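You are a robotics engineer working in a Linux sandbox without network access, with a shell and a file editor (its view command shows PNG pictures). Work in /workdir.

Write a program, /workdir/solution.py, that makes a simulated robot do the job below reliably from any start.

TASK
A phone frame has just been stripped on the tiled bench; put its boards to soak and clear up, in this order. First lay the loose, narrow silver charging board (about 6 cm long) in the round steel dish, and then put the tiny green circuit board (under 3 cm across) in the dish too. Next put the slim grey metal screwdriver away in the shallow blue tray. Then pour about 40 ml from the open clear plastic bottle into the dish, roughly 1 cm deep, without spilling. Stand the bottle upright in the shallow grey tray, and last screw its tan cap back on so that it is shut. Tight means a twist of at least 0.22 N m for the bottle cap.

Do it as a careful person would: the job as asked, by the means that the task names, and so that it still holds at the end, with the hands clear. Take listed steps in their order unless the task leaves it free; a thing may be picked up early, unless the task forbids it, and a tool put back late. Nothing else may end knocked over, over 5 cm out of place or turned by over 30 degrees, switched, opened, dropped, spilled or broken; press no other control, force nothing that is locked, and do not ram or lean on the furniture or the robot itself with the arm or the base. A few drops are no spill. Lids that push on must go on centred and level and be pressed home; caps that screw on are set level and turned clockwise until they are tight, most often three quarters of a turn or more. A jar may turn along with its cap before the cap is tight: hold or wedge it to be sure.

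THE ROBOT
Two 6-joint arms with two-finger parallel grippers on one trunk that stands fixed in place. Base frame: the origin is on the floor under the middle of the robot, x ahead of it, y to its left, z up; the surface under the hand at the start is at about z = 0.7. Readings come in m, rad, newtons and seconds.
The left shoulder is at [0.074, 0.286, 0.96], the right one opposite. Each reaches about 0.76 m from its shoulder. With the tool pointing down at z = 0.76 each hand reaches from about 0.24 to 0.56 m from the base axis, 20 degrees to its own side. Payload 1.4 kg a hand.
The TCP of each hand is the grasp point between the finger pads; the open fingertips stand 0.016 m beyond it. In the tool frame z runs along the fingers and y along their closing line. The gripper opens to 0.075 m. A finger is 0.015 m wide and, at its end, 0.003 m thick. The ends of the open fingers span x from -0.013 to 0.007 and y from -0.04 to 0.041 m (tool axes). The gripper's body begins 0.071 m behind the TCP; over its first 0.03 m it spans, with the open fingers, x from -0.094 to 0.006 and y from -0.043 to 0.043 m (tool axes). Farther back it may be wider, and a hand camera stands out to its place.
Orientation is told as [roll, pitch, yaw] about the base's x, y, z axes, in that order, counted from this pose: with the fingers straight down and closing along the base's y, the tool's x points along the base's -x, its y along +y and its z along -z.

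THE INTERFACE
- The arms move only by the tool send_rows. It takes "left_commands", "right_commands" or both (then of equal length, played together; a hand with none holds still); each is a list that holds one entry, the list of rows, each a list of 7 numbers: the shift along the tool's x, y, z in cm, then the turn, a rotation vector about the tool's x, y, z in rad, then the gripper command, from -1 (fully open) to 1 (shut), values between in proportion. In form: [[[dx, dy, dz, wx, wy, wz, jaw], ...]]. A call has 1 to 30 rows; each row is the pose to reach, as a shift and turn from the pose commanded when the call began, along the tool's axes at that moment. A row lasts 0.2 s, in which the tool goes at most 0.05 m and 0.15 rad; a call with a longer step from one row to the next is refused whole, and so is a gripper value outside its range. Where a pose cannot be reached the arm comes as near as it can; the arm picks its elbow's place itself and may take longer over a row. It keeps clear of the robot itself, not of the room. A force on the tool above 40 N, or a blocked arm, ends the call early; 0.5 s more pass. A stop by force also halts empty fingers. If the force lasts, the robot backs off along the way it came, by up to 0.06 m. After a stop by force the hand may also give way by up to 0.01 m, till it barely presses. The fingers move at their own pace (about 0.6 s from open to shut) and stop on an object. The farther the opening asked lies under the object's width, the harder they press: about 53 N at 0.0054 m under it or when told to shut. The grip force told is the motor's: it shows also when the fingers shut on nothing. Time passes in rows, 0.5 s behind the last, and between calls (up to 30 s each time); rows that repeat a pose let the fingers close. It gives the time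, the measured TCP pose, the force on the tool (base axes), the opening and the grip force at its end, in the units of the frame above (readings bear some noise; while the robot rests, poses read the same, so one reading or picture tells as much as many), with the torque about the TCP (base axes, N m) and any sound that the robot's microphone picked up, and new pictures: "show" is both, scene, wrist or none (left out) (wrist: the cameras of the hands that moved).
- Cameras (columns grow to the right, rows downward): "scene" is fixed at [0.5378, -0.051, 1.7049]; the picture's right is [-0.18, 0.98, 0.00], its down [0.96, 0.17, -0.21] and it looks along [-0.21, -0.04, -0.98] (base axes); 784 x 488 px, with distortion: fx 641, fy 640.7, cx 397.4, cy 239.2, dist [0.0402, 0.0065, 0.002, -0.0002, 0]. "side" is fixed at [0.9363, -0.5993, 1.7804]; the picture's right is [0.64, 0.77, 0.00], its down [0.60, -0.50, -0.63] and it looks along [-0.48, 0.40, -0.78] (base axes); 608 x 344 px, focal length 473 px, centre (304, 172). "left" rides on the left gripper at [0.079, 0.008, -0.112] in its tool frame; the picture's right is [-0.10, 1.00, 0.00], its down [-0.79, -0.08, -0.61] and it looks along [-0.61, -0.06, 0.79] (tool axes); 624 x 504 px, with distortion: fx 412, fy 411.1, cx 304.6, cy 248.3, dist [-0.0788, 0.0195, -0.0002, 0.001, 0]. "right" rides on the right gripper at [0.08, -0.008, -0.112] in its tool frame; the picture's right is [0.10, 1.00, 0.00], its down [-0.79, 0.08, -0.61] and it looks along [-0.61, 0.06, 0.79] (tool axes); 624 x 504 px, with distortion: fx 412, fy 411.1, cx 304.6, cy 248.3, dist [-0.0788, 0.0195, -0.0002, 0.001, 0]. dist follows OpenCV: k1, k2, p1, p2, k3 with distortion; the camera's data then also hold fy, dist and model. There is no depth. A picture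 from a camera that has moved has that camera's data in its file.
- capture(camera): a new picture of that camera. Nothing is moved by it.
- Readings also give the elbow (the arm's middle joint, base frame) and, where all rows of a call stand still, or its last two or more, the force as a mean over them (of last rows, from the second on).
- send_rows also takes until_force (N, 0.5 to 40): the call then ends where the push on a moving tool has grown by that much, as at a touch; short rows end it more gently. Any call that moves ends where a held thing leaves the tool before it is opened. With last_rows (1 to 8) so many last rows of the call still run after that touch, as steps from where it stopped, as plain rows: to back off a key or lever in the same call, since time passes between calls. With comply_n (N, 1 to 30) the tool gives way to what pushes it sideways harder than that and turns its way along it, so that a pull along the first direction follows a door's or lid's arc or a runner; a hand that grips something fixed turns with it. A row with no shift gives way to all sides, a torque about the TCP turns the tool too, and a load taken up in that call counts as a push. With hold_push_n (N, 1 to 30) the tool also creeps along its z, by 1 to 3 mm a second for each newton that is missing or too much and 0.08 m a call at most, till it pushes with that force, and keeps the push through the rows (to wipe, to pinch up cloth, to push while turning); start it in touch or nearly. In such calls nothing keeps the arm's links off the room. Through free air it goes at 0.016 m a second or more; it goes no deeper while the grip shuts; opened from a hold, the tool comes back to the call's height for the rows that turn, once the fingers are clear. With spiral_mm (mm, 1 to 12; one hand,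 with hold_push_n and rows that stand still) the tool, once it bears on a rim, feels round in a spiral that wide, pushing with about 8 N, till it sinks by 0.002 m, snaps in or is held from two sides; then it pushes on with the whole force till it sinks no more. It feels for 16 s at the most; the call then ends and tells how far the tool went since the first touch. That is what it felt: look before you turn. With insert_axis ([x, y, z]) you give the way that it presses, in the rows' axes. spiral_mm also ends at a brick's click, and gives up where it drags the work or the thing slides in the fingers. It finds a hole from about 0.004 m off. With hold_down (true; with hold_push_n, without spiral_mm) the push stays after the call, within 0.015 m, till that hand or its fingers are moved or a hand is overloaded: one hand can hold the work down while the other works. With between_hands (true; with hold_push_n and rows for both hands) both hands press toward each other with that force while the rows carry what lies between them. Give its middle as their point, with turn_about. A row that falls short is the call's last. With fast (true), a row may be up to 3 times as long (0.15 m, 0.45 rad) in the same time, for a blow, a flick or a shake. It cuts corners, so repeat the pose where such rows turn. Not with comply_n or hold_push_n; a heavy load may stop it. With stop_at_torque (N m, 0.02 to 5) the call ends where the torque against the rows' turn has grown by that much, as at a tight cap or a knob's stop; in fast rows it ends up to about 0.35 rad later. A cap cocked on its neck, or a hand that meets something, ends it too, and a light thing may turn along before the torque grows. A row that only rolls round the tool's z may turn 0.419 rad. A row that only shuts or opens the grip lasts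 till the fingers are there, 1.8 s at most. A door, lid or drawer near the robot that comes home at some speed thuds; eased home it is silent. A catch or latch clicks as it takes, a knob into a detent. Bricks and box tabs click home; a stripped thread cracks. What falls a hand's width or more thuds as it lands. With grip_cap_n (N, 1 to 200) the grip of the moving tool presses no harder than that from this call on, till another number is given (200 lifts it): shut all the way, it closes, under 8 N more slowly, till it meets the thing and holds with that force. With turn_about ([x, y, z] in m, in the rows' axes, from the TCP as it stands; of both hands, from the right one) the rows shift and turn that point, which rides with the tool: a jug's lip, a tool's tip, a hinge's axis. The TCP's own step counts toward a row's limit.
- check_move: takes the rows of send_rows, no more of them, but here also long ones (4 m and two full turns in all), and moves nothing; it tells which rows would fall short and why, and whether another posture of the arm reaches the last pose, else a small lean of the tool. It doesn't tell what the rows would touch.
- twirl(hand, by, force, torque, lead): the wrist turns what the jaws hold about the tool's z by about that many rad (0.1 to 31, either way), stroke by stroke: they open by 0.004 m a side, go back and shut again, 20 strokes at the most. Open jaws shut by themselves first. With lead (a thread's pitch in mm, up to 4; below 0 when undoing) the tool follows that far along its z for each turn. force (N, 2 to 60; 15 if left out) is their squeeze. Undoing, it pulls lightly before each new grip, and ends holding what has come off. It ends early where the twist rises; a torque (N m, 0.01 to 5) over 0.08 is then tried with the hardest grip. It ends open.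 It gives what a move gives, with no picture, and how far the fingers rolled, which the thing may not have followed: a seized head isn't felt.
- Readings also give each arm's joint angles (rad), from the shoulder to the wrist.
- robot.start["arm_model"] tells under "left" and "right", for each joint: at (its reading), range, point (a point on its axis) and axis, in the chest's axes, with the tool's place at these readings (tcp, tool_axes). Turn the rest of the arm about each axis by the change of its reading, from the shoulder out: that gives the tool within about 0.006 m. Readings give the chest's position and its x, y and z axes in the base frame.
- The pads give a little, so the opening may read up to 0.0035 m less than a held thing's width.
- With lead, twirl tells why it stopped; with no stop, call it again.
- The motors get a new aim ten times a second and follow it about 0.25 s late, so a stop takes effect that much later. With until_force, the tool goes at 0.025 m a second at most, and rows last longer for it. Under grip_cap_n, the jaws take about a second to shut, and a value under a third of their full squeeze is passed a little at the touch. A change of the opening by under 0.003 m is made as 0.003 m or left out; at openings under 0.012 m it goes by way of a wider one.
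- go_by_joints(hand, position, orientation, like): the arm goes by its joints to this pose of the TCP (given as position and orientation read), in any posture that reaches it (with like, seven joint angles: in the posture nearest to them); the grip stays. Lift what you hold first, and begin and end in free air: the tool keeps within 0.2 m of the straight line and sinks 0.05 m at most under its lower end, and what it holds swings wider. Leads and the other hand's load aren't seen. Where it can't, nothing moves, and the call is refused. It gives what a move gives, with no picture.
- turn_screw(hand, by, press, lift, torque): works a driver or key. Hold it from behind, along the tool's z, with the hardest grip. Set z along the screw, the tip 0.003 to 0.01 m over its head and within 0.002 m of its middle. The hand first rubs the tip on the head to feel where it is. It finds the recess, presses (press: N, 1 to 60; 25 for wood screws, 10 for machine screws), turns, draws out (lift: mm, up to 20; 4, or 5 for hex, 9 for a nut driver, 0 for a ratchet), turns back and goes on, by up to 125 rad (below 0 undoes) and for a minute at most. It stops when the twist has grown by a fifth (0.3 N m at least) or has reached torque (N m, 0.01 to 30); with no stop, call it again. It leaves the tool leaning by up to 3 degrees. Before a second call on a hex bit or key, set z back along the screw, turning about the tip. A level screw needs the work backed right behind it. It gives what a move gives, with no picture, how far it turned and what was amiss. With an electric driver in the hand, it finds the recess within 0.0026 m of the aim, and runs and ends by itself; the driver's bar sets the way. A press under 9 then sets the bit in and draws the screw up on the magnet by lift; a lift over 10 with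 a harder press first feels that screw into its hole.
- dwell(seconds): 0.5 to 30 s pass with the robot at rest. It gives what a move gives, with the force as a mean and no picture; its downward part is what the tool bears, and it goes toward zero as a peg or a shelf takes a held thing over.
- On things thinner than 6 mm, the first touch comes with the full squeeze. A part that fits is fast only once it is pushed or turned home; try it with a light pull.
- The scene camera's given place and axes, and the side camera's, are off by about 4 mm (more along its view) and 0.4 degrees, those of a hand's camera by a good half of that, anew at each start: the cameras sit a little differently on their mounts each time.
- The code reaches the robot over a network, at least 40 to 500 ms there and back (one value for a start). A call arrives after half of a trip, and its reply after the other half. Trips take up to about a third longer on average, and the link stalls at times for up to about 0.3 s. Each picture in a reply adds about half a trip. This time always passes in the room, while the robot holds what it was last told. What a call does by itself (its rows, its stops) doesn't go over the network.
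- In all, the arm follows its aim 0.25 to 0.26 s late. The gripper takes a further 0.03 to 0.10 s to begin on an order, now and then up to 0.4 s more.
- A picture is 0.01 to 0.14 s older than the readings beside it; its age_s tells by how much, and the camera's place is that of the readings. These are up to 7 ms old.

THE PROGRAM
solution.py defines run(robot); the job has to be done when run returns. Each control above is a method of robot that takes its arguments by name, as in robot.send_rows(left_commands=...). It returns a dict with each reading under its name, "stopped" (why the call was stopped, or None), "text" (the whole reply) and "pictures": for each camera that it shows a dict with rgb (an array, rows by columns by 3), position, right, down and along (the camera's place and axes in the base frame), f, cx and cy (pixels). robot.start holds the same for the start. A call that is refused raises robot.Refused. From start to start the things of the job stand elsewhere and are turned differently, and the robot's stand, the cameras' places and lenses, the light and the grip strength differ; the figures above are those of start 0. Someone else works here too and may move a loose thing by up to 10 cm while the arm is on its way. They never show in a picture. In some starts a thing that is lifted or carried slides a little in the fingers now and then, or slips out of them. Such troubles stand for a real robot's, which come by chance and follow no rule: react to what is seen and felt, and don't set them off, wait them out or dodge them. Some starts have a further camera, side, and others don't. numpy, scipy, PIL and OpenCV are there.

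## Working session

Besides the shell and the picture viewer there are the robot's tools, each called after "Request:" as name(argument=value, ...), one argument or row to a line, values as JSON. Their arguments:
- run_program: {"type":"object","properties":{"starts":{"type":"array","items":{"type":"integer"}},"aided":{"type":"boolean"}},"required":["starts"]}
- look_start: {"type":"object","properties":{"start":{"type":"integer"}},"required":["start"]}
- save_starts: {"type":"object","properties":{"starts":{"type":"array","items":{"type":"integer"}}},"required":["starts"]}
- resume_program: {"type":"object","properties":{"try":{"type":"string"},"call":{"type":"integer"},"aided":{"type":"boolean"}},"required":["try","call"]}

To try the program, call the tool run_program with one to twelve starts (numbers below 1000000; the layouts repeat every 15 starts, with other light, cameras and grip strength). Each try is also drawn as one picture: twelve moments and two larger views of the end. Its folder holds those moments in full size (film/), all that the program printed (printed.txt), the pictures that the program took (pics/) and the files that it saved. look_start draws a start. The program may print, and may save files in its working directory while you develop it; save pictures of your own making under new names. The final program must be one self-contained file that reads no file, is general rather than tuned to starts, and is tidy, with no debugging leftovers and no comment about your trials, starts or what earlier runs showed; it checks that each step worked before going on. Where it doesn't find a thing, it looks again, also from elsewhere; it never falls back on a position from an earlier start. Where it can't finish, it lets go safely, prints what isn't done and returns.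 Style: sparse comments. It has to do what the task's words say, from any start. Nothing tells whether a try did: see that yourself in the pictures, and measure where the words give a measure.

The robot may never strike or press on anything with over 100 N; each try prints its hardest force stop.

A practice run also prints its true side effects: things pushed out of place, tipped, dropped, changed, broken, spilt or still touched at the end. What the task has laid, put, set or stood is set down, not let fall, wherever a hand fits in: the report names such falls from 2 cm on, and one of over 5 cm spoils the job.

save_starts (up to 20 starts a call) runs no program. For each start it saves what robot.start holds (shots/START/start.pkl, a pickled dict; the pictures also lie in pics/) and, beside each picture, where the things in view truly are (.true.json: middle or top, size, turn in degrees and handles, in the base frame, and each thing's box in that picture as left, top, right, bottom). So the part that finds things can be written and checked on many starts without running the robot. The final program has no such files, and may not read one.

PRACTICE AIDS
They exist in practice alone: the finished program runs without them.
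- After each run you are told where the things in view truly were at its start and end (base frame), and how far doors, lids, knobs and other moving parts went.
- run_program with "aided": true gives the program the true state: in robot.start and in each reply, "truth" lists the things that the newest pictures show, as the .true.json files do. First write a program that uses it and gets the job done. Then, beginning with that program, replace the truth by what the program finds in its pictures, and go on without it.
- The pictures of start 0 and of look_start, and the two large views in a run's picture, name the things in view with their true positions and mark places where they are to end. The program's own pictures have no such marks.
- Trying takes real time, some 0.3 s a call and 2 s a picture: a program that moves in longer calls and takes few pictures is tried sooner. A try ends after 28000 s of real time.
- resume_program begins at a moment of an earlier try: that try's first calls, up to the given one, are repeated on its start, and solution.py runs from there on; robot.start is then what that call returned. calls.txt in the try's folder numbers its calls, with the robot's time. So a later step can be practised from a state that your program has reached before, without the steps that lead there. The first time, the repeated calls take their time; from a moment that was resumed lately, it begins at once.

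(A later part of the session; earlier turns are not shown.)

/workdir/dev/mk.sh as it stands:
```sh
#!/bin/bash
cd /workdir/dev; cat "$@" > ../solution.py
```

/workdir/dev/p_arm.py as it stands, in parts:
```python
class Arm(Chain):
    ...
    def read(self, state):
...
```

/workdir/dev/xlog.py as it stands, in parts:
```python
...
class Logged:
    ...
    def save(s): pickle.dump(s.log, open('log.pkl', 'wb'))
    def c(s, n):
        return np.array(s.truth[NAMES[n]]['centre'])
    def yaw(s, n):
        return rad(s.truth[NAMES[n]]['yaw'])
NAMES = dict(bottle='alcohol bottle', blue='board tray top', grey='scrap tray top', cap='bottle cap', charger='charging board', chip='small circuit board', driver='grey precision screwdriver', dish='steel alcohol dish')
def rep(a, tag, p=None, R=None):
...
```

```bash
cd /workdir/dev; for f in e4.py e5.py e6.py x5.py x7.py e15.py e16.py; do echo "=== $f"; cat $f; done
```

```text
=== e4.py
from kin import *
from mont import mont
from scipy.ndimage import map_coordinates, distance_transform_edt as edt
views,masks,st=pickle.load(open('views0.pkl','rb'))
def rrect(a,b,r,step=0.006):
    P=[];N=[]
    for k,(sx,sy) in enumerate([(1,1),(-1,1),(-1,-1),(1,-1)]):
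        a0=k*np.pi/2; c=np.array([sx*(a-r),sy*(b-r)]); n=np.array([np.cos(a0),np.sin(a0)]); t=np.array([-n[1],n[0]])
        ln=2*((b if k%2==0 else a)-r); m=int(round(ln/step))
        for i in range(m): P.append(c+r*n-t*ln*(1-(i+.5)/m)); N.append(n)
        m=max(1,int(round(r*np.pi/2/step)))
        for i in range(m):
            an=a0+(i+.5)/m*np.pi/2; n=np.array([np.cos(an),np.sin(an)]); P.append(c+r*n); N.append(n)
    return np.array(P),np.array(N)
SH=dict(blue=(.095,.065,.012,.724,.005,.006),grey=(.095,.065,.012,.724,.005,.006),cap=(.016,.016,.016,.722,0,.003),dish=(.0435,.0435,.0435,.732,None,.006),chg=(.008,.031,.002,.7015,None,.003),phone=(.075,.036,.008,.705,0,.008))
PO=dict(blue=(.505,.061,6),grey=(.363,-.298,-175),cap=(.39,-.06,0),dish=(.529,-.134,0),chg=(.334,.073,14),phone=(.65,-.1,-90))
names=list(SH); LOC={n:rrect(*SH[n][:3],SH[n][5]) for n in names}
def pts(n,cam,d=np.zeros(7)):
    P,N=LOC[n]; a,b,r,z,tp,_=SH[n]; x,y,w=PO[n]; w=np.radians(w)+d[2]*10
    P=P+N*d[3]+N*(np.abs(N).min(1)*d[5]+np.abs(N[:,0])*d[6]*(a!=b))[:,None]
    M=np.array([[np.cos(w),-np.sin(w)],[np.sin(w),np.cos(w)]]); P=P@M.T+[x+d[0],y+d[1]]; N=N@M.T
    X=np.column_stack([P,np.full(len(P),z)])
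    if tp is not None and n!='cap':
        B=np.column_stack([P-N*(tp+d[4]),np.full(len(P),.7)]); wn=np.column_stack([N,np.full(len(P),-tp/(z-.7))])
        vis=((cam-X)*wn).sum(1)>0; X=np.where(vis[:,None],B,X)
    return X,np.column_stack([-N[:,1],N[:,0],np.zeros(len(P))])
def campose(v,e): return rv(e[3:])@ortho(camR(v['p'])),np.array(v['p']['position'])+e[:3]
def valid(v,u):
    ok=(u[:,0]>4)&(u[:,0]<619)&(u[:,1]>4)&(u[:,1]<499); ui=np.clip(np.nan_to_num(u),0,[623,503]).astype(int)
    return ok&(masks[v['h']][ui[:,1],ui[:,0]]==0)
def infront(X,R,t):
    c=(X-t)@R; return (c[:,2]>0.03)&(np.hypot(c[:,0],c[:,1])<1.1*c[:,2])
def search(v,e,rng,D):
    R,t=campose(v,e); out=[]
    for n in names:
        X,T=pts(n,v['cam'],D[n]); u=proj(v['p'],X,R,t); d=proj(v['p'],X+T*1e-3,R,t)-u; d/=np.linalg.norm(d,axis=1)[:,None]; nn=np.column_stack([d[:,1],-d[:,0]])
        ok=valid(v,u)&infront(X,R,t); s=np.arange(-rng,rng+.01,.25)
        if ok.sum()<4: continue
        g=u[ok,None]+s[None,:,None]*nn[ok,None]
        im=v['chroma'] if n in('blue',) else v['log']
        pr=np.stack([map_coordinates(im[...,c],[g[...,1],g[...,0]],order=1,mode='nearest') for c in range(im.shape[2])],-1)
        gr=np.linalg.norm(pr[:,4:]-pr[:,:-4],axis=2); k=(gr*np.exp(-.5*(s[2:-2]/rng)**2)).argmax(1); 
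        good=(gr[np.arange(len(k)),k]>0.03)&(k>0)&(k<gr.shape[1]-1)
        out.append((n,np.flatnonzero(ok)[good],(u[ok]+s[2:-2][k][:,None]*nn[ok])[good],nn[ok][good]))
    return out
def res(v,e,M,D):
    R,t=campose(v,e); return np.concatenate([((proj(v['p'],pts(n,v['cam'],D[n])[0][i],R,t)-u)*nn).sum(1) for n,i,u,nn in M]+[[]])
if __name__=='__main__':
  D={n:np.zeros(7) for n in names}
  for v in views:
    f=cv2.GaussianBlur(v['p']['rgb'].astype(np.float32),(0,0),.7); v['log']=np.log(f+10); v['chroma']=((f[...,2]-f[...,0])/100)[...,None]; v['cam']=np.array(v['p']['position'])
    G=[cv2.GaussianBlur(np.sqrt(np.minimum(np.linalg.norm(cv2.Sobel(v['log'],-1,1,0),axis=2)**2+np.linalg.norm(cv2.Sobel(v['log'],-1,0,1),axis=2)**2,1)),(0,0),s) for s in (3,)]
    G[0]*=1-masks[v['h']]
    X=np.vstack([pts(n,v['cam'])[0] for n in names]); R,t=campose(v,np.zeros(6)); X=X[infront(X,R,t)]; best=(-1,)
    for rz in np.radians(np.arange(-6,6.1,1)):
        u0=proj(v['p'],X,R@rv([0,0,rz]),t); ux=(proj(v['p'],X,R@rv([.01,0,rz]),t)-u0)/.01; uy=(proj(v['p'],X,R@rv([0,.01,rz]),t)-u0)/.01
        a=np.radians(np.arange(-6,6.1,.4)); A,B=np.meshgrid(a,a); u=u0+A.ravel()[:,None,None]*ux+B.ravel()[:,None,None]*uy
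        sc=map_coordinates(G[0],[u[...,1],u[...,0]],order=0).sum(1); k=sc.argmax()
        if sc[k]>best[0]: best=(sc[k],R@np.array([A.ravel()[k],B.ravel()[k],rz]))
    v['e']=np.r_[0,0,0,best[1]]
  W=np.r_[[1/.02]*3,[1/.1]*3]
  for it in range(4):
    for v in views:
      for rng in ([14,10,6,4] if it==0 else [4,3]):
        v['M']=search(v,v['e'],rng,D)
        r=least_squares(lambda e:np.r_[res(v,e,v['M'],D),e*W],v['e'],loss='cauchy',f_scale=rng/6,x_scale=1/W,max_nfev=8); v['e']=r.x; v['cov']=np.linalg.inv(r.jac.T@r.jac)
      rr=res(v,v['e'],v['M'],D); v['n']=(np.abs(rr)<1).sum(); v['frac']=np.mean(np.abs(rr)<1)
    good=[v for v in views if v['frac']>.55 and v['n']>40]
    n=len(names)*7; H=np.eye(n)/.002**2; g=np.concatenate([D[k] for k in names])/.002**2
    for v in good:
        x0=np.r_[v['e'],np.concatenate([D[k] for k in names])]
        F=lambda x:res(v,x[:6],v['M'],dict(zip(names,x[6:].reshape(-1,7)))); r0=F(x0)
        Jm=np.column_stack([(F(x0+np.eye(len(x0))[i]*1e-5)-r0)/1e-5 for i in range(len(x0))]); w=1/(1+(r0/.5)**2)
        h=Jm.T@(Jm*w[:,None]); b=Jm.T@(w*r0); K=h[6:,:6]@np.linalg.inv(h[:6,:6]+np.diag(W**2)); H+=h[6:,6:]-K@h[:6,6:]; g+=b[6:]-K@(b[:6]+W**2*v['e'])
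    dd=-np.linalg.solve(H,g).reshape(-1,7)
    for k,d in zip(names,dd): D[k]=D[k]+d
    print(len(good),np.mean([v['frac'] for v in good]))
  for k in names: print(k,D[k]*1000)
  ims=[]
  for i,v in enumerate(views):
    if i%6==0: print(i,v['h'],v['n'],round(v['frac'],2),np.round(v['e'][:3]*1000,1),np.round(np.degrees(v['e'][3:]),2),np.round(np.sqrt(np.diag(v['cov']))*[1e3,1e3,1e3,57,57,57],2))
    im=v['p']['rgb'][...,::-1].copy(); R,t=campose(v,v['e'])
    for n in names:
        X=pts(n,v['cam'],D[n])[0]; X=X[infront(X,R,t)]
        for u in proj(v['p'],X,R,t): cv2.circle(im,tuple(np.round(u).astype(int)),1,(0,0,255),-1)
    ims.append(im); del v['log'],v['chroma']
  mont(ims[2::8],4,'m',scale=.6); pickle.dump(views,open('views0f.pkl','wb'))
=== e5.py
from kin import *
views=pickle.load(open('views0f.pkl','rb')); st=pickle.load(open('views0.pkl','rb'))[2]
def grav(a,q):
    x,M,A,P=a.fk(q,True)
    ms=[(1.5,(P[1]+P[2])/2,1),(1.0,(P[2]+P[3])/2,2),(0.45,(P[3]+P[4])/2,3),(0.4,P[5],4),(0.7,x+M@[-0.03,0,-0.09],5)]
    return np.array([sum(A[j]@np.cross(c-P[j],[0,0,-9.8*m]) for m,c,l in ms if l>=j) for j in range(6)])
for h in('left','right'):
    a=Arm(st,h); V=[v for v in views if v['h']==h and v['n']>70 and v['frac']>.7]
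    for v in V:
        x,M,A,P=a.fk(v['q'],True); c=np.array(v['p']['position']); v['J']=np.vstack([np.cross(A,c-P).T,A.T]); v['M_']=np.block([[M,np.zeros((3,3))],[np.zeros((3,3)),M]]); v['tau']=grav(a,v['q'])
        v['L']=np.linalg.cholesky(np.linalg.inv(v['cov']*0.5+np.diag([.0003]*3+[.0005]*3)**2)).T
    print(h,len(V),'tau',np.array([v['tau'] for v in V]).mean(0),np.array([v['tau'] for v in V]).std(0))
    for name,feat in dict(off=lambda v:np.zeros((6,0)),sag=lambda v:v['J']*v['tau']*.3,sagback=lambda v:np.hstack([v['J']*v['tau']*.3,v['J']*np.tanh(v['tau']/.03)]),gain=lambda v:np.hstack([v['J']*v['tau']*.3,v['J']*(v['q']-[0,.7,1.2,1,1.57,0])]),
       fr=lambda v:np.hstack([v['J']*v['tau']*.3,v['J']*(v['J'].T@np.r_[v['o'][h+'_contact_force'],v['o'][h+'_moment']+np.cross(np.array(v['o'][h+'_position'])-v['p']['position'],v['o'][h+'_contact_force'])])])).items():
        A=[np.hstack([v['J'],v['M_'],feat(v)]) for v in V]; n=A[0].shape[1]
        pr=np.r_[[.05]*6,[.0025]*3,[.004]*3,[.05]*(n-12)]
        AA=np.vstack([v['L']@x for v,x in zip(V,A)]+[np.diag(1/pr)]); bb=np.concatenate([v['L']@v['e'] for v in V]+[np.zeros(n)])
        w=np.ones(len(V))
        for it in range(30):
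            W=np.r_[np.repeat(w,6),np.ones(n)]; x=np.linalg.lstsq(AA*W[:,None],bb*W,rcond=None)[0]; r=AA@x-bb; ch=np.sqrt((r[:-n].reshape(-1,6)**2).mean(1)); w=1/np.sqrt(1+(ch/2)**2)
        AA=AA*W[:,None]
        if name=='sag': print(np.round(ch,1))
        r=np.median(ch); sd=np.sqrt(np.diag(np.linalg.inv(AA.T@AA)))
        E=np.array([v['e']-m@x for v,m in zip(V,A)])
        print(' ',name,'chi',round(np.sqrt(np.mean(r**2)),2),'res',1.48*np.median(np.abs(E),0)*[1e3,1e3,1e3,57,57,57]); print('    off',np.degrees(x[:6]).round(2),np.degrees(sd[:6]).round(2),'mount',(x[6:12]*[1e3,1e3,1e3,57,57,57]).round(2)); 
        if n>12: print('    ',np.degrees(x[12:]).round(2),'\n    ',np.degrees(sd[12:]).round(2))
=== e6.py
from kin import *
import e4
from e4 import *
views=pickle.load(open('views0f.pkl','rb'))
L=pickle.load(open('../runs/002_start0/log.pkl','rb'))+pickle.load(open('../runs/003_start0/log.pkl','rb'))
def grav(a,q):
    x,M,A,P=a.fk(q,True)
    ms=[(1.5,(P[1]+P[2])/2,1),(1.0,(P[2]+P[3])/2,2),(0.45,(P[3]+P[4])/2,3),(0.4,P[5],4),(0.7,x+M@[-0.03,0,-0.09],5)]
    return np.array([sum(A[j]@np.cross(c-P[j],[0,0,-9.8*m]) for m,c,l in ms if l>=j) for j in range(6)])
arms={h:Arm(st,h) for h in('left','right')}
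k=0; play={h:np.zeros(6) for h in arms}; last=None
for t,kk,o in L:
    if 'left_position' in o:
        for h in arms:
            if last is not None and t!='start':
                a=arms[h]; q=np.array(last[h+'_joint angles'])[J]; q1=np.array(o[h+'_joint angles'])[J]; (p0,M0),(p1,M1)=a.fk(q),a.fk(q1); w=Rot.from_matrix(M1@M0.T).as_rotvec()
                for f in np.linspace(.1,1,10):
                    qn=a.ik(p0+f*(p1-p0),rv(w*f)@M0,q)[0] if f<1 else q1; play[h]=np.clip(play[h]+(qn-q)/.008,-1,1); q=qn
            else: play[h]=np.zeros(6)
        last=o
    for c,p in (o.get('pictures') or {}).items():
        if c in('left','right') and last[c+'_grip_width']>0.07: views[k]['play']=play[c].copy(); k+=1
for h in('left','right'):
    a=arms[h]; V=[v for v in views if v['h']==h and v['n']>70 and v['frac']>.7]
    for v in V:
        x,M,A,P=a.fk(v['q'],True); c=np.array(v['p']['position']); v['J']=np.vstack([np.cross(A,c-P).T,A.T]); v['M_']=np.block([[M,np.zeros((3,3))],[np.zeros((3,3)),M]]); v['tau']=grav(a,v['q'])
        v['L']=np.linalg.cholesky(np.linalg.inv(v['cov']*0.5+np.diag([.0003]*3+[.0005]*3)**2)).T
    for name,feat in dict(play=lambda v:np.hstack([v['J']*v['tau']*.3,v['J']*v['play']]),pb=lambda v:np.hstack([v['J']*v['tau']*.3,v['J']*v['play'],v['J']*np.tanh(v['tau']/.05)]),pg=lambda v:np.hstack([v['J']*v['tau']*.3,v['J']*v['play'],v['J']*np.tanh(v['tau']/.05),v['J']*(v['q']-[.6,.7,1.2,1,1.57,0])])).items():
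        A=[np.hstack([v['J'],v['M_'],feat(v)]) for v in V]; n=A[0].shape[1]
        pr=np.r_[[.05]*6,[.0025]*3,[.004]*3,[.02]*(n-12)]
        AA=np.vstack([v['L']@x for v,x in zip(V,A)]+[np.diag(1/pr)]); bb=np.concatenate([v['L']@v['e'] for v in V]+[np.zeros(n)]); w=np.ones(len(V))
        for it in range(30):
            W=np.r_[np.repeat(w,6),np.ones(n)]; x=np.linalg.lstsq(AA*W[:,None],bb*W,rcond=None)[0]; r=AA@x-bb; ch=np.sqrt((r[:-n].reshape(-1,6)**2).mean(1)); w=1/np.sqrt(1+(ch/2)**2)
        AA=AA*W[:,None]; sd=np.sqrt(np.diag(np.linalg.inv(AA.T@AA)))
        E=np.array([v['e']-m@x for v,m in zip(V,A)])
        print(h,name,'chi',round(np.median(ch),2),'res',1.48*np.median(np.abs(E),0)*[1e3,1e3,1e3,57,57,57]); print('    off',np.degrees(x[:6]).round(2),'mount',(x[6:12]*[1e3,1e3,1e3,57,57,57]).round(2)); 
        for i in range(12,n,6): print('    ',np.degrees(x[i:i+6]).round(2),np.degrees(sd[i:i+6]).round(2))
=== x5.py
def look_from(L, eye, target):
    best = None
    d = (target - eye) / norm(target - eye)
    for roll in rad(np.arange(-180, 180, 10.)):
        r0 = np.cross(d, UP); r0 /= norm(r0)
        C = turn(d * roll) @ np.column_stack([r0, np.cross(d, r0), d]) @ turn([-rad(20), 0, 0])
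        M = np.column_stack([[-0.10, 1.00, 0.00], [-0.79, -0.08, -0.61], [-0.61, -0.06, 0.79]])
        R = C @ nearest_rotation(M).T; p = eye - R @ [0.079, 0.008, -0.112]
        m = L.inverse(p, R)[1]
        if best is None or m > best[0]: best = (m, p, R)
    return best
def joints(a, p, R, step=.09):
    q = a.solve(p, R); n = int(abs(q - a.q).max() / step * 1.6) + 2
    return a.follow(list(np.linspace(a.q, q, n)[1:]))
def main(r):
    L, A = Arm(r, 'left'), Arm(r, 'right')
    L.offset = rad([-0.45, 0.87, -0.77, 1.15, 0.12, -1.26]); A.offset = rad([-0.49, 0.52, -0.01, 0.64, -0.71, -3.14])
    b = r.c('bottle') * [1, 1, 0] + UP * BENCH; d = r.c('dish') * [1, 1, 0] + UP * BENCH; g = r.c('grey') * [1, 1, 0] + UP * .702
    print(r.truth[NAMES['bottle']])
    m, p, R = look_from(L, d + [-.10, .30, .14], d + UP * .03); print('look', m, p)
    joints(L, p + UP * .08, R); L.line(p, R)
    h0, al = .07, rad(62)
    psi = np.arctan2(*(b - A.base)[1::-1]); G = tool_axes(psi, al)
    back = -G[:, 2] * .075
    joints(A, b + UP * (h0 + .1) + back * 2, G)
    A.line(b + UP * h0 + back, G); A.settle(b + UP * h0 + back, G); rep(A, 'pre', b + UP * h0 + back, G)
    r.capture(camera='right'); r.capture(camera='scene')
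    b = r.c('bottle') * [1, 1, 0] + UP * BENCH; print(r.truth[NAMES['bottle']])
    A.line(b + UP * h0 + back, G)
    A.line(b + UP * h0, G, step=.006); rep(A, 'at', b + UP * h0, G); r.capture(camera='right'); print(r.truth[NAMES['bottle']])
    A.grip(0, rows=4, grip_cap_n=200); rep(A, 'shut', b + UP * h0, G); r.capture(camera='right'); print(r.truth[NAMES['bottle']])
    A.line(b + UP * (h0 + .08), G, step=.01); rep(A, 'lift', b + UP * (h0 + .08), G); r.capture(camera='side'); print(r.truth[NAMES['bottle']])
    G0 = tool_axes(0, al)
    phi, chi = np.meshgrid(rad(np.arange(-30, 31, 10.)), rad(np.arange(60, 180, 10.))); phi = phi.ravel(); chi = chi.ravel(); m = np.full(len(phi), 9.)
    def pose(th, lz, phi, chi):
        B = turn_about(UP, chi) @ turn([0, th, 0]) @ turn_about(UP, -phi)
        lip = d + UP * lz - heading(chi) * .012
        return lip - B @ UP * (.156 - h0) - turn_about(UP, chi) @ turn([0, th, 0]) @ [.0135, 0, 0], B @ G0
    for th, lz in zip(rad([70, 90, 100, 110, 125]), [.13, .08, .07, .06, .06]):
        m = np.minimum(m, A.inverse(*pose(th, lz, phi, chi))[1])
    k = (m - abs(phi) * .3).argmax(); phi, chi = phi[k], chi[k]; print('pour', m[k], deg(phi), deg(chi))
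    joints(A, *pose(rad(60), .17, phi, chi), step=.06); r.capture(camera='side'); print(r.truth[NAMES['bottle']])
    for th, lz in [(80, .11), (90, .085), (97, .075), (100, .07), (102, .07), (104, .07), (106, .07), (108, .07), (111, .07), (114, .07)]:
        p, R = pose(rad(th), lz, phi, chi)
        A.line(p, R, step=.008, swing=.02, about=G0.T @ [0, 0, .08]); rep(A, 'tilt %d' % th, p, R)
        r.capture(camera='left'); r.capture(camera='right'); r.dwell(seconds=2); r.capture(camera='right'); print(r.truth[NAMES['bottle']])
    r.capture(camera='right'); r.capture(camera='scene'); r.capture(camera='side')
    A.line(*pose(rad(85), .09, phi, chi), swing=.05, about=G0.T @ [0, 0, .08])
    r.capture(camera='right'); print(r.truth[NAMES['bottle']])
    A.line(*pose(rad(60), .17, phi, chi), swing=.05); r.capture(camera='right'); print(r.truth[NAMES['bottle']])
    G = tool_axes(np.arctan2(*(g - A.base)[1::-1]), al); g = g + [.04, 0, 0]
    joints(A, g + UP * (h0 + .09), G, step=.06); rep(A, 'over tray', g + UP * (h0 + .09), G)
    r.capture(camera='left'); r.capture(camera='scene'); print(r.truth[NAMES['bottle']])
    A.line(g + UP * (h0 + .01), G, step=.01); rep(A, 'low', g + UP * (h0 + .01), G); r.capture(camera='side'); print(r.truth[NAMES['bottle']])
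    A.line(g + UP * (h0 - .003), G, step=.003); rep(A, 'down', g + UP * h0, G); r.capture(camera='side'); print(r.truth[NAMES['bottle']])
    A.grip(.075); rep(A, 'open', g + UP * h0, G)
    A.line(g + UP * h0 - G[:, 2] * .075, G, step=.008); r.capture(camera='right'); print(r.truth[NAMES['bottle']])
=== x7.py
def main(r):
    L, A = arms(r); A.jaw = 1.
    p, R = A.pose(); about = np.array([.002, 0, 0]); c = p + R @ about; yaw = 90
    def spin(yaw, by, push, n, **k):
        z = A.pose()[0][2]; path = []
        for i in range(n):
            R = tool_axes(rad(yaw - by * (i + 1) / n)); path.append(A.solve(np.r_[c[:2], z] - R @ about, R))
        s = A.follow(path, push=push, **k); yaw -= by; rep(A, 'push %d yaw %d' % (push, yaw), c - R @ about, R); print('     lag', deg(A.aim - A.q).round(2), s and s[:80], A.state.get('right_mean force')); tr(r, 'right')
        return yaw, s
    yaw, s = spin(yaw, 0, 22, 4)
    yaw, s = spin(yaw, 60, 22, 10)
    for push in (22, 22, 22, 24, 24, 26, 26, 28, 28):
        yaw, s = spin(yaw, 10, push, 6)
        if s: yaw, s = spin(yaw, 0, push, 4)
    for tq in (.1, .15, .2, .25):
        yaw, s = spin(yaw, -5, 25, 4)
        yaw, s = spin(yaw, 15, 25, 8, stop_at_torque=tq)
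    p, R = A.pose(); A.follow([A.q] * 4, touch=True); A.grip(.055); rep(A, 'open', p, R); A.line(p + UP * .05, R); tr(r, 'right')
=== e15.py
from base import *
from mont import mont
import sys
ims=[]
for s in map(int,sys.argv[2:]):
    p=load(s)['pictures'][sys.argv[1]]
    x,y=np.meshgrid(np.arange(.78,.15,-.001),np.arange(.48,-.46,-.001),indexing='ij')
    u=proj(p,np.c_[x.ravel(),y.ravel(),np.full(x.size,.703)]).astype(np.float32).reshape(*x.shape,2)
    ims.append(cv2.remap(p['rgb'][...,::-1].copy(),u[...,0],u[...,1],cv2.INTER_CUBIC))
mont(ims,3,'m',sys.argv[2:],.68)
=== e16.py
from base import *
from p_kin import DOWN_POSE
def intool(st,h):
    p=st['pictures'][h]; R=Rot.from_euler('xyz',st[h+'_orientation']).as_matrix()@DOWN_POSE
    return p,R.T@ortho(camR(p)),R.T@(np.array(p['position'])-st[h+'_position'])
def ray(p,u):
    K=np.array([[p['f'],0,p['cx']],[0,p['fy'],p['cy']],[0,0,1]]); n=cv2.undistortPoints(np.array(u,float)[:,None],K,np.array(p['dist']))[:,0]; return np.c_[n,np.ones(len(n))]
if __name__=='__main__':
    p,R,t=intool(load(0),'left'); print(R,t)
    for y,u in ((-.0375,[(197,202),(121,359),(105,389),(199,203),(207,226),(207,360),(206,440)]),(.0375,[(413,183),(497,335),(522,371),(411,186),(410,215),(433,380)])):
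        d=ray(p,u)@R.T; print((t+d*((y-t[1])/d[:,1])[:,None])*1000)
    from mont import mont
    ims=[]
    for h in ('left','right'):
      for s in (1,2,3,4,5,6,7,8):
        im=load(s)['pictures'][h]['rgb'][...,::-1]; a=(195,201) if h=='left' else (205,185); b=(415,182) if h=='left' else (415,201)
        ims.append(np.vstack([im[v-30:v+50,u-40:u+40] for u,v in (a,b)]))
    mont(ims,8,'m',scale=2.5)
```

```bash
cd /workdir/dev; sed -i "s/blue='board tray top', grey='scrap tray top'/blue='blue board tray', grey='grey scrap tray'/" xlog.py
python3 - <<'E'
import re
s=open('xlog.py').read()
s=s.replace("""    def c(s, n):
""","""    def c(s, n):
        if n == 'blue' and NAMES[n] not in s.truth: return s.c('cap') + [.18, .2, 0]
""")
open('xlog.py','w').write(s)
E
./mk.sh p_kin.py p_arm.py xlog.py xcom.py x8.py; python3 -c "import ast;ast.parse(open('/workdir/solution.py').read())"; ls /workdir/runs; cat /workdir/shots/0/pics/000_scene.true.json | head -c 3000
```

```text
002_start0
003_start0
004_start0
004_start1
005_start0
006_start0
007_start0
008_start0
009_start0
010_start0
011_start0
012_start0
013_start0
014_start16
014_start22
014_start26
015_start17
015_start23
015_start26
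015_start27
015_start29
015_start35
015_start39
{"time_s": 0.0, "things": [{"name": "charging board", "centre": [0.334, 0.073, 0.702], "size": [0.016, 0.062, 0.004], "yaw": 14.0, "tilt": 0, "foot_top_z": [0.7, 0.704], "box": [474, 251, 513, 263]}, {"name": "dish", "top": [0.529, -0.134, 0.704], "size": [0.056, 0.056], "yaw": 172.0}, {"name": "small circuit board", "centre": [0.327, 0.174, 0.701], "size": [0.028, 0.024, 0.001], "yaw": -60.0, "tilt": 0, "foot_top_z": [0.7, 0.701], "box": [547, 257, 566, 272]}, {"name": "steel alcohol dish", "centre": [0.529, -0.134, 0.716], "size": [0.088, 0.086, 0.032], "yaw": 172.0, "tilt": 0, "foot_top_z": [0.7, 0.732], "box": [310, 326, 369, 387]}, {"name": "grey precision screwdriver", "centre": [0.443, 0.214, 0.704], "size": [0.099, 0.008, 0.009], "yaw": 33.0, "tilt": 0, "foot_top_z": [0.7, 0.709], "box": [558, 311, 590, 371]}, {"name": "board tray", "top": [0.505, 0.061, 0.702], "size": [0.176, 0.116], "yaw": 6.0}, {"name": "alcohol bottle", "centre": [0.611, -0.286, 0.778], "size": [0.071, 0.071, 0.156], "yaw": 104.0, "tilt": 0, "foot_top_z": [0.7, 0.856], "box": [186, 370, 256, 424]}, {"name": "scrap tray", "top": [0.363, -0.298, 0.702], "size": [0.176, 0.116], "yaw": -175.0}, {"name": "bottle cap", "centre": [0.39, -0.06, 0.711], "size": [0.033, 0.033, 0.022], "yaw": -90.0, "tilt": 0, "foot_top_z": [0.7, 0.722], "box": [394, 264, 416, 287]}, {"name": "grey scrap tray", "centre": [0.363, -0.298, 0.712], "size": [0.19, 0.13, 0.024], "yaw": -175.0, "tilt": 0, "foot_top_z": [0.7, 0.724], "box": [208, 170, 300, 295]}, {"name": "blue board tray", "centre": [0.505, 0.061, 0.712], "size": [0.19, 0.13, 0.024], "yaw": 6.0, "tilt": 0, "foot_top_z": [0.7, 0.724], "box": [425, 297, 516, 432]}]}
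```

Request:
run_program(
  starts=[17],
  aided=true,
)

```text
start 17: the program ran to its end; ended at 169 s after 66 calls; force stops 0; side effects: none; picture: runs/016_start17/film.png
truly, at the start (base frame, m): charging board middle [0.277, 0.058, 0.702], turned -78.0 degrees; dish top [0.441, -0.006, 0.704], turned 129.0 degrees; small circuit board middle [0.31, 0.193, 0.701], turned 140.0 degrees; steel alcohol dish middle [0.441, -0.006, 0.716], turned 129.0 degrees; grey precision screwdriver middle [0.35, 0.237, 0.704], turned -20.0 degrees; board tray top [0.52, 0.19, 0.702], turned -90.0 degrees; alcohol bottle middle [0.586, -0.181, 0.778], turned 163.0 degrees; scrap tray top [0.407, -0.229, 0.702], turned -73.0 degrees; grey scrap tray middle [0.407, -0.229, 0.712], turned -73.0 degrees; bottle cap middle [0.34, -0.01, 0.711], turned -90.0 degrees; blue board tray middle [0.52, 0.19, 0.712], turned -90.0 degrees; stripped phone frame middle [0.6, -0.05, 0.703], turned -90.0 degrees; foil tape strip middle [0.584, -0.012, 0.702], turned -90.0 degrees; foil tape tail middle [0.604, -0.012, 0.702], turned to -0.2 degrees (shut 0.0, open 100.0); foil tape tail middle [0.62, -0.012, 0.702], turned to 0.2 degrees (shut 0.0, open 100.0); empty red can middle [0.566, 0.404, 0.768], turned -132.0 degrees
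truly, at the end (base frame, m): charging board middle [0.277, 0.058, 0.702], turned -78.0 degrees; dish top [0.441, -0.006, 0.704], turned 129.0 degrees; small circuit board middle [0.31, 0.193, 0.701], turned 140.0 degrees; steel alcohol dish middle [0.441, -0.006, 0.716], turned 129.0 degrees; grey precision screwdriver middle [0.35, 0.237, 0.704], turned -20.0 degrees; board tray top [0.52, 0.19, 0.702], turned -90.0 degrees; alcohol bottle middle [0.586, -0.181, 0.778], turned 163.0 degrees; scrap tray top [0.407, -0.229, 0.702], turned -73.0 degrees; grey scrap tray middle [0.407, -0.229, 0.712], turned -73.0 degrees; stripped phone frame middle [0.6, -0.05, 0.703], turned -90.0 degrees; bottle cap middle [0.34, -0.01, 0.711], turned -90.0 degrees; foil tape strip middle [0.584, -0.012, 0.702], turned -90.0 degrees; foil tape tail middle [0.604, -0.012, 0.702], turned to -0.2 degrees (shut 0.0, open 100.0); foil tape tail middle [0.62, -0.012, 0.702], turned to 0.2 degrees (shut 0.0, open 100.0); far board catch middle [0.632, 0.012, 0.703], slid to -0.0 (shut 0.0, open 0.001); gold phone back cover middle [0.809, -0.268, 0.961], turned -147.0 degrees
truly, parts that move: foil tape tail turns from 0 (shut) to 100 (open) degrees: -0.2 at the start, -0.2 to -0.2 on the way, -0.2 at the end; foil tape tail turns from 0 (shut) to 100 (open) degrees: 0.2 at the start, 0.2 to 0.2 on the way, 0.2 at the end; near board catch slides from 0 (shut) to 1 (open) mm: -0 at the start, -0 to -0 on the way, -0 at the end; far board catch slides from 0 (shut) to 1 (open) mm: -0 at the start, -0 to -0 on the way, -0 at the end; foil tape tail turns from 0 (shut) to 100 (open) degrees: -0.2 at the start, -0.2 to -0.2 on the way, -0.2 at the end; curved tweezers arm turns from 0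 (shut) to 4 (open) degrees: -0 at the start, -0 to -0 on the way, -0 at the end
  [call 13 send_rows] None ['left hand out of reach, approached as far as the arm can: row 9 (row 9: joint 4 at its end (1 is at the shoulder); short by 0.005 m and 0.052 rad)']
```

Request:
run_program(
  starts=[26,23,27,29,35,39],
  aided=true,
)

```text
start 26: the program ran to its end; ended at 163 s after 66 calls; force stops 0; side effects: none; picture: runs/017_start26/film.png
truly, at the start (base frame, m): charging board middle [0.376, -0.003, 0.702], turned 118.0 degrees; dish top [0.529, -0.006, 0.704], turned -31.0 degrees; small circuit board middle [0.529, 0.183, 0.701], turned -92.0 degrees; steel alcohol dish middle [0.529, -0.006, 0.716], turned -31.0 degrees; grey precision screwdriver middle [0.497, 0.293, 0.704], turned 108.0 degrees; board tray top [0.62, 0.19, 0.702], turned -90.0 degrees; alcohol bottle middle [0.641, -0.271, 0.778], turned 92.0 degrees; scrap tray top [0.444, -0.303, 0.702], turned -81.0 degrees; grey scrap tray middle [0.444, -0.303, 0.712], turned -81.0 degrees; bottle cap middle [0.44, -0.01, 0.711], turned -90.0 degrees
truly, at the end (base frame, m): charging board middle [0.376, -0.003, 0.702], turned 118.0 degrees; dish top [0.529, -0.006, 0.704], turned -31.0 degrees; small circuit board middle [0.529, 0.183, 0.701], turned -92.0 degrees; steel alcohol dish middle [0.529, -0.006, 0.716], turned -31.0 degrees; grey precision screwdriver middle [0.497, 0.293, 0.704], turned 108.0 degrees; board tray top [0.62, 0.19, 0.702], turned -90.0 degrees; alcohol bottle middle [0.641, -0.271, 0.778], turned 92.0 degrees; scrap tray top [0.444, -0.303, 0.702], turned -81.0 degrees; grey scrap tray middle [0.444, -0.303, 0.712], turned -81.0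 degrees; bottle cap middle [0.44, -0.01, 0.711], turned -90.0 degrees; narrow charger lead tip middle [0.693, -0.493, 0.703], turned 179.0 degrees; stripped phone frame middle [0.7, -0.05, 0.703], turned -90.0 degrees; foil tape strip middle [0.684, -0.012, 0.702], turned -90.0 degrees; wide charger lead tip middle [0.759, -0.468, 0.703], turned 135.0 degrees; foil tape tail middle [0.704, -0.012, 0.702], turned to -0.2 degrees (shut 0.0, open 100.0); foil tape tail middle [0.72, -0.012, 0.702], turned to 0.2 degrees (shut 0.0, open 100.0)
truly, parts that move: foil tape tail turns from 0 (shut) to 100 (open) degrees: -0.2 at the start, -0.2 to -0.2 on the way, -0.2 at the end; foil tape tail turns from 0 (shut) to 100 (open) degrees: 0.2 at the start, 0.2 to 0.2 on the way, 0.2 at the end; near board catch slides from 0 (shut) to 1 (open) mm: -0 at the start, -0 to -0 on the way, -0 at the end; far board catch slides from 0 (shut) to 1 (open) mm: -0 at the start, -0 to -0 on the way, -0 at the end; foil tape tail turns from 0 (shut) to 100 (open) degrees: -0.2 at the start, -0.2 to -0.2 on the way, -0.2 at the end
no view left 2

start 23: the program ran to its end; ended at 196 s after 69 calls; force stops 0; side effects: none; picture: runs/017_start23/film.png
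truly, at the start (base frame, m): charging board middle [0.252, 0.194, 0.702], turned 3.0 degrees; dish top [0.49, 0.074, 0.704], turned 12.0 degrees; small circuit board middle [0.325, 0.334, 0.701], turned 169.0 degrees; steel alcohol dish middle [0.49, 0.074, 0.716], turned 12.0 degrees; grey precision screwdriver middle [0.388, 0.196, 0.704], turned 140.0 degrees; board tray top [0.52, 0.24, 0.702], turned -90.0 degrees; alcohol bottle middle [0.604, -0.235, 0.778], turned 60.0 degrees; scrap tray top [0.352, -0.109, 0.702], turned -23.0 degrees; grey scrap tray middle [0.352, -0.109, 0.712], turned -23.0 degrees; bottle cap middle [0.34, 0.04, 0.711], turned -90.0 degrees; blue board tray middle [0.52, 0.24, 0.712], turned -90.0 degrees; foil tape strip middle [0.584, 0.038, 0.702], turned -90.0 degrees; foil tape tail middle [0.604, 0.038, 0.702], turned to -0.2 degrees (shut 0.0, open 100.0); stripped phone frame middle [0.6, 0.0, 0.703], turned -90.0 degrees; foil tape tail middle [0.62, 0.038, 0.702], turned to 0.2 degrees (shut 0.0, open 100.0)
truly, at the end (base frame, m): charging board middle [0.252, 0.194, 0.702], turned 3.0 degrees; dish top [0.49, 0.074, 0.704], turned 12.0 degrees; small circuit board middle [0.325, 0.334, 0.701], turned 169.0 degrees; steel alcohol dish middle [0.49, 0.074, 0.716], turned 12.0 degrees; grey precision screwdriver middle [0.388, 0.196, 0.704], turned 140.0 degrees; board tray top [0.52, 0.24, 0.702], turned -90.0 degrees; alcohol bottle middle [0.604, -0.235, 0.778], turned 60.0 degrees; scrap tray top [0.352, -0.109, 0.702], turned -23.0 degrees; grey scrap tray middle [0.352, -0.109, 0.712], turned -23.0 degrees; narrow charger lead tip middle [0.593, -0.443, 0.703], turned 179.0 degrees; wide charger lead tip middle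 [0.659, -0.418, 0.703], turned 135.0 degrees; gold phone back cover middle [0.809, -0.218, 0.961], turned -147.0 degrees; dark phone frame middle [0.821, -0.242, 0.955], turned -152.0 degrees; stripped phone frame middle [0.6, 0.0, 0.703], turned -90.0 degrees; white charging lead middle [0.674, -0.482, 0.711]; narrow white charger middle [0.659, -0.51, 0.726], turned -104.0 degrees
truly, parts that move: foil tape tail turns from 0 (shut) to 100 (open) degrees: -0.2 at the start, -0.2 to -0.2 on the way, -0.2 at the end; foil tape tail turns from 0 (shut) to 100 (open) degrees: 0.2 at the start, 0.2 to 0.2 on the way, 0.2 at the end; foil tape tail turns from 0 (shut) to 100 (open) degrees: -0.2 at the start, -0.2 to -0.2 on the way, -0.2 at the end; near board catch slides from 0 (shut) to 1 (open) mm: -0 at the start, -0 to -0 on the way, -0 at the end; far board catch slides from 0 (shut) to 1 (open) mm: -0 at the start, -0 to -0 on the way, -0 at the end

start 27: the program ran to its end; ended at 166 s after 62 calls; force stops 0; side effects: none; picture: runs/017_start27/film.png
truly, at the start (base frame, m): charging board middle [0.257, 0.194, 0.702], turned -132.0 degrees; dish top [0.395, 0.003, 0.704], turned 136.0 degrees; small circuit board middle [0.213, 0.139, 0.701], turned -82.0 degrees; steel alcohol dish middle [0.395, 0.003, 0.716], turned 136.0 degrees; grey precision screwdriver middle [0.339, 0.331, 0.704], turned -127.0 degrees; board tray top [0.47, 0.19, 0.702], turned -90.0 degrees; alcohol bottle middle [0.495, -0.281, 0.778], turned -156.0 degrees; scrap tray top [0.305, -0.16, 0.702], turned -10.0 degrees; grey scrap tray middle [0.305, -0.16, 0.712], turned -10.0 degrees; bottle cap middle [0.29, -0.01, 0.711], turned -90.0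 degrees; blue board tray middle [0.47, 0.19, 0.712], turned -90.0 degrees; foil tape strip middle [0.534, -0.012, 0.702], turned -90.0 degrees; stripped phone frame middle [0.55, -0.05, 0.703], turned -90.0 degrees; foil tape tail middle [0.554, -0.012, 0.702], turned to -0.2 degrees (shut 0.0, open 100.0); foil tape tail middle [0.57, -0.012, 0.702], turned to 0.2 degrees (shut 0.0, open 100.0); empty red can middle [0.516, 0.404, 0.768], turned -132.0 degrees
truly, at the end (base frame, m): charging board middle [0.257, 0.194, 0.702], turned -132.0 degrees; dish top [0.395, 0.003, 0.704], turned 136.0 degrees; small circuit board middle [0.213, 0.139, 0.701], turned -82.0 degrees; steel alcohol dish middle [0.395, 0.003, 0.716], turned 136.0 degrees; grey precision screwdriver middle [0.339, 0.331, 0.704], turned -127.0 degrees; board tray top [0.47, 0.19, 0.702], turned -90.0 degrees; alcohol bottle middle [0.495, -0.281, 0.778], turned -156.0 degrees; scrap tray top [0.305, -0.16, 0.702], turned -10.0 degrees; grey scrap tray middle [0.305, -0.16, 0.712], turned -10.0 degrees; bottle cap middle [0.29, -0.01, 0.711], turned -90.0 degrees; narrow charger lead tip middle [0.543, -0.493, 0.703], turned 179.0 degrees; stripped phone frame middle [0.55, -0.05, 0.703], turned -90.0 degrees; foil tape strip middle [0.534, -0.012, 0.702], turned -90.0 degrees; gold phone back cover middle [0.759, -0.268, 0.961], turned -147.0 degrees; foil tape tail middle [0.554, -0.012, 0.702], turned to -0.2 degrees (shut 0.0, open 100.0); foil tape tail middle [0.57, -0.012, 0.702], turned to 0.2 degrees (shut 0.0, open 100.0)
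truly, parts that move: foil tape tail turns from 0 (shut) to 100 (open) degrees: -0.2 at the start, -0.2 to -0.2 on the way, -0.2 at the end; foil tape tail turns from 0 (shut) to 100 (open) degrees: 0.2 at the start, 0.2 to 0.2 on the way, 0.2 at the end; near board catch slides from 0 (shut) to 1 (open) mm: -0 at the start, -0 to -0 on the way, -0 at the end; far board catch slides from 0 (shut) to 1 (open) mm: -0 at the start, -0 to -0 on the way, -0 at the end; foil tape tail turns from 0 (shut) to 100 (open) degrees: -0.2 at the start, -0.2 to -0.2 on the way, -0.2 at the end
no view left 5
no view left 6

start 29: the program ran to its end; ended at 183 s after 67 calls; force stops 0; side effects: none; picture: runs/017_start29/film.png
truly, at the start (base frame, m): charging board middle [0.371, 0.168, 0.702], turned -150.0 degrees; dish top [0.475, 0.025, 0.704], turned 95.0 degrees; small circuit board middle [0.458, 0.103, 0.701], turned 138.0 degrees; steel alcohol dish middle [0.475, 0.025, 0.716], turned 95.0 degrees; grey precision screwdriver middle [0.296, 0.19, 0.704], turned 115.0 degrees; board tray top [0.52, 0.24, 0.702], turned -90.0 degrees; alcohol bottle middle [0.69, -0.175, 0.778], turned 75.0 degrees; scrap tray top [0.329, -0.25, 0.702], turned 92.0 degrees; bottle cap middle [0.34, 0.04, 0.711], turned -90.0 degrees; grey scrap tray middle [0.329, -0.25, 0.712], turned 92.0 degrees; blue board tray middle [0.52, 0.24, 0.712], turned -90.0 degrees; foil tape strip middle [0.584, 0.038, 0.702], turned -90.0 degrees; foil tape tail middle [0.604, 0.038, 0.702], turned to -0.2 degrees (shut 0.0, open 100.0); stripped phone frame middle [0.6, 0.0, 0.703], turned -90.0 degrees; foil tape tail middle [0.62, 0.038, 0.702], turned to 0.2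 degrees (shut 0.0, open 100.0); empty red can middle [0.566, 0.454, 0.768], turned -132.0 degrees
truly, at the end (base frame, m): charging board middle [0.371, 0.168, 0.702], turned -150.0 degrees; dish top [0.475, 0.025, 0.704], turned 95.0 degrees; small circuit board middle [0.458, 0.103, 0.701], turned 138.0 degrees; steel alcohol dish middle [0.475, 0.025, 0.716], turned 95.0 degrees; grey precision screwdriver middle [0.296, 0.19, 0.704], turned 115.0 degrees; board tray top [0.52, 0.24, 0.702], turned -90.0 degrees; alcohol bottle middle [0.69, -0.175, 0.778], turned 75.0 degrees; scrap tray top [0.329, -0.25, 0.702], turned 92.0 degrees; gold phone back cover middle [0.809, -0.218, 0.961], turned -147.0 degrees; dark phone frame middle [0.821, -0.242, 0.955], turned -152.0 degrees; stripped phone frame middle [0.6, 0.0, 0.703], turned -90.0 degrees; grey scrap tray middle [0.329, -0.25, 0.712], turned 92.0 degrees; wide charger lead tip middle [0.659, -0.418, 0.703], turned 135.0 degrees; narrow charger lead tip middle [0.593, -0.443, 0.703], turned 179.0 degrees; foil tape strip middle [0.584, 0.038, 0.702], turned -90.0 degrees; curved tweezers middle [0.834, -0.036, 0.951], turned -55.0 degrees
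truly, parts that move: foil tape tail turns from 0 (shut) to 100 (open) degrees: -0.2 at the start, -0.2 to -0.2 on the way, -0.2 at the end; foil tape tail turns from 0 (shut) to 100 (open) degrees: 0.2 at the start, 0.2 to 0.2 on the way, 0.2 at the end; near board catch slides from 0 (shut) to 1 (open) mm: -0 at the start, -0 to -0 on the way, -0 at the end; far board catch slides from 0 (shut) to 1 (open) mm: -0 at the start, -0 to -0 on the way, -0 at the end; foil tape tail turns from 0 (shut) to 100 (open) degrees: -0.2 at the start, -0.2 to -0.2 on the way, -0.2 at the end

start 35: the program ran to its end; ended at 197 s after 66 calls; force stops 0; side effects: none; picture: runs/017_start35/film.png
truly, at the start (base frame, m): charging board middle [0.41, 0.084, 0.702], turned -163.0 degrees; dish top [0.435, -0.01, 0.704], turned 87.0 degrees; small circuit board middle [0.259, 0.103, 0.701], turned 40.0 degrees; steel alcohol dish middle [0.435, -0.01, 0.716], turned 87.0 degrees; grey precision screwdriver middle [0.362, 0.28, 0.704], turned -155.0 degrees; board tray top [0.52, 0.19, 0.702], turned -90.0 degrees; alcohol bottle middle [0.628, -0.363, 0.778], turned 97.0 degrees; scrap tray top [0.355, -0.263, 0.702], turned 58.0 degrees; grey scrap tray middle [0.355, -0.263, 0.712], turned 58.0 degrees; bottle cap middle [0.34, -0.01, 0.711], turned -90.0 degrees; blue board tray middle [0.52, 0.19, 0.712], turned -90.0 degrees; stripped phone frame middle [0.6, -0.05, 0.703], turned -90.0 degrees; foil tape strip middle [0.584, -0.012, 0.702], turned -90.0 degrees; foil tape tail middle [0.604, -0.012, 0.702], turned to -0.2 degrees (shut 0.0, open 100.0); foil tape tail middle [0.62, -0.012, 0.702], turned to 0.2 degrees (shut 0.0, open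 100.0); empty red can middle [0.566, 0.404, 0.768], turned -132.0 degrees
truly, at the end (base frame, m): charging board middle [0.41, 0.084, 0.702], turned -163.0 degrees; dish top [0.435, -0.01, 0.704], turned 87.0 degrees; small circuit board middle [0.259, 0.103, 0.701], turned 40.0 degrees; steel alcohol dish middle [0.435, -0.01, 0.716], turned 87.0 degrees; grey precision screwdriver middle [0.362, 0.28, 0.704], turned -155.0 degrees; board tray top [0.52, 0.19, 0.702], turned -90.0 degrees; alcohol bottle middle [0.628, -0.363, 0.778], turned 97.0 degrees; scrap tray top [0.355, -0.263, 0.702], turned 58.0 degrees; grey scrap tray middle [0.355, -0.263, 0.712], turned 58.0 degrees; narrow charger lead tip middle [0.593, -0.493, 0.703], turned 179.0 degrees; wide charger lead tip middle [0.659, -0.468, 0.703], turned 135.0 degrees; gold phone back cover middle [0.809, -0.268, 0.961], turned -147.0 degrees; dark phone frame middle [0.821, -0.292, 0.955], turned -152.0 degrees; narrow white charger middle [0.659, -0.56, 0.726], turned -104.0 degrees; white charging lead middle [0.674, -0.532, 0.711]; yellow power strip middle [0.604, -0.626, 0.726], turned -104.0 degrees
truly, parts that move: foil tape tail turns from 0 (shut) to 100 (open) degrees: -0.2 at the start, -0.2 to -0.2 on the way, -0.2 at the end; foil tape tail turns from 0 (shut) to 100 (open) degrees: 0.2 at the start, 0.2 to 0.2 on the way, 0.2 at the end; near board catch slides from 0 (shut) to 1 (open) mm: -0 at the start, -0 to -0 on the way, -0 at the end; far board catch slides from 0 (shut) to 1 (open) mm: -0 at the start, -0 to -0 on the way, -0 at the end

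start 39: the program ran to its end; ended at 185 s after 66 calls; force stops 0; side effects: none; picture: runs/017_start39/film.png
truly, at the start (base frame, m): charging board middle [0.343, 0.098, 0.702], turned -170.0 degrees; dish top [0.452, -0.013, 0.704], turned -92.0 degrees; small circuit board middle [0.331, 0.276, 0.701], turned -65.0 degrees; steel alcohol dish middle [0.452, -0.013, 0.716], turned -92.0 degrees; grey precision screwdriver middle [0.409, 0.135, 0.704], turned 124.0 degrees; board tray top [0.52, 0.19, 0.702], turned -90.0 degrees; alcohol bottle middle [0.537, -0.345, 0.778], turned -128.0 degrees; scrap tray top [0.379, -0.233, 0.702], turned -109.0 degrees; bottle cap middle [0.34, -0.01, 0.711], turned -90.0 degrees; grey scrap tray middle [0.379, -0.233, 0.712], turned -109.0 degrees; blue board tray middle [0.52, 0.19, 0.712], turned -90.0 degrees; foil tape strip middle [0.584, -0.012, 0.702], turned -90.0 degrees; foil tape tail middle [0.604, -0.012, 0.702], turned to -0.2 degrees (shut 0.0, open 100.0); stripped phone frame middle [0.6, -0.05, 0.703], turned -90.0 degrees; foil tape tail middle [0.62, -0.012, 0.702], turned to 0.2 degrees (shut 0.0, open 100.0); empty red can middle [0.566, 0.404, 0.768], turned -132.0 degrees
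truly, at the end (base frame, m): charging board middle [0.343, 0.098, 0.702], turned -170.0 degrees; dish top [0.452, -0.013, 0.704], turned -92.0 degrees; small circuit board middle [0.331, 0.276, 0.701], turned -65.0 degrees; steel alcohol dish middle [0.452, -0.013, 0.716], turned -92.0 degrees; grey precision screwdriver middle [0.409, 0.135, 0.704], turned 124.0 degrees; board tray top [0.52, 0.19, 0.702], turned -90.0 degrees; alcohol bottle middle [0.537, -0.345, 0.778], turned -128.0 degrees; scrap tray top [0.379, -0.233, 0.702], turned -109.0 degrees; grey scrap tray middle [0.379, -0.233, 0.712], turned -109.0 degrees; narrow charger lead tip middle [0.593, -0.493, 0.703], turned 179.0 degrees; wide charger lead tip middle [0.659, -0.468, 0.703], turned 135.0 degrees; bottle cap middle [0.34, -0.01, 0.711], turned -90.0 degrees; narrow white charger middle [0.659, -0.56, 0.726], turned -104.0 degrees; white charging lead middle [0.674, -0.532, 0.711]; stripped phone frame middle [0.6, -0.05, 0.703], turned -90.0 degrees; yellow power strip middle [0.604, -0.626, 0.726], turned -104.0 degrees
truly, parts that move: foil tape tail turns from 0 (shut) to 100 (open) degrees: -0.2 at the start, -0.2 to -0.2 on the way, -0.2 at the end; foil tape tail turns from 0 (shut) to 100 (open) degrees: 0.2 at the start, 0.2 to 0.2 on the way, 0.2 at the end; near board catch slides from 0 (shut) to 1 (open) mm: -0 at the start, -0 to -0 on the way, -0 at the end; far board catch slides from 0 (shut) to 1 (open) mm: -0 at the start, -0 to -0 on the way, -0 at the end
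```

```bash
ls /workdir/runs | tail -8
```

```text
015_start39
016_start17
017_start23
017_start26
017_start27
017_start29
017_start35
017_start39
```

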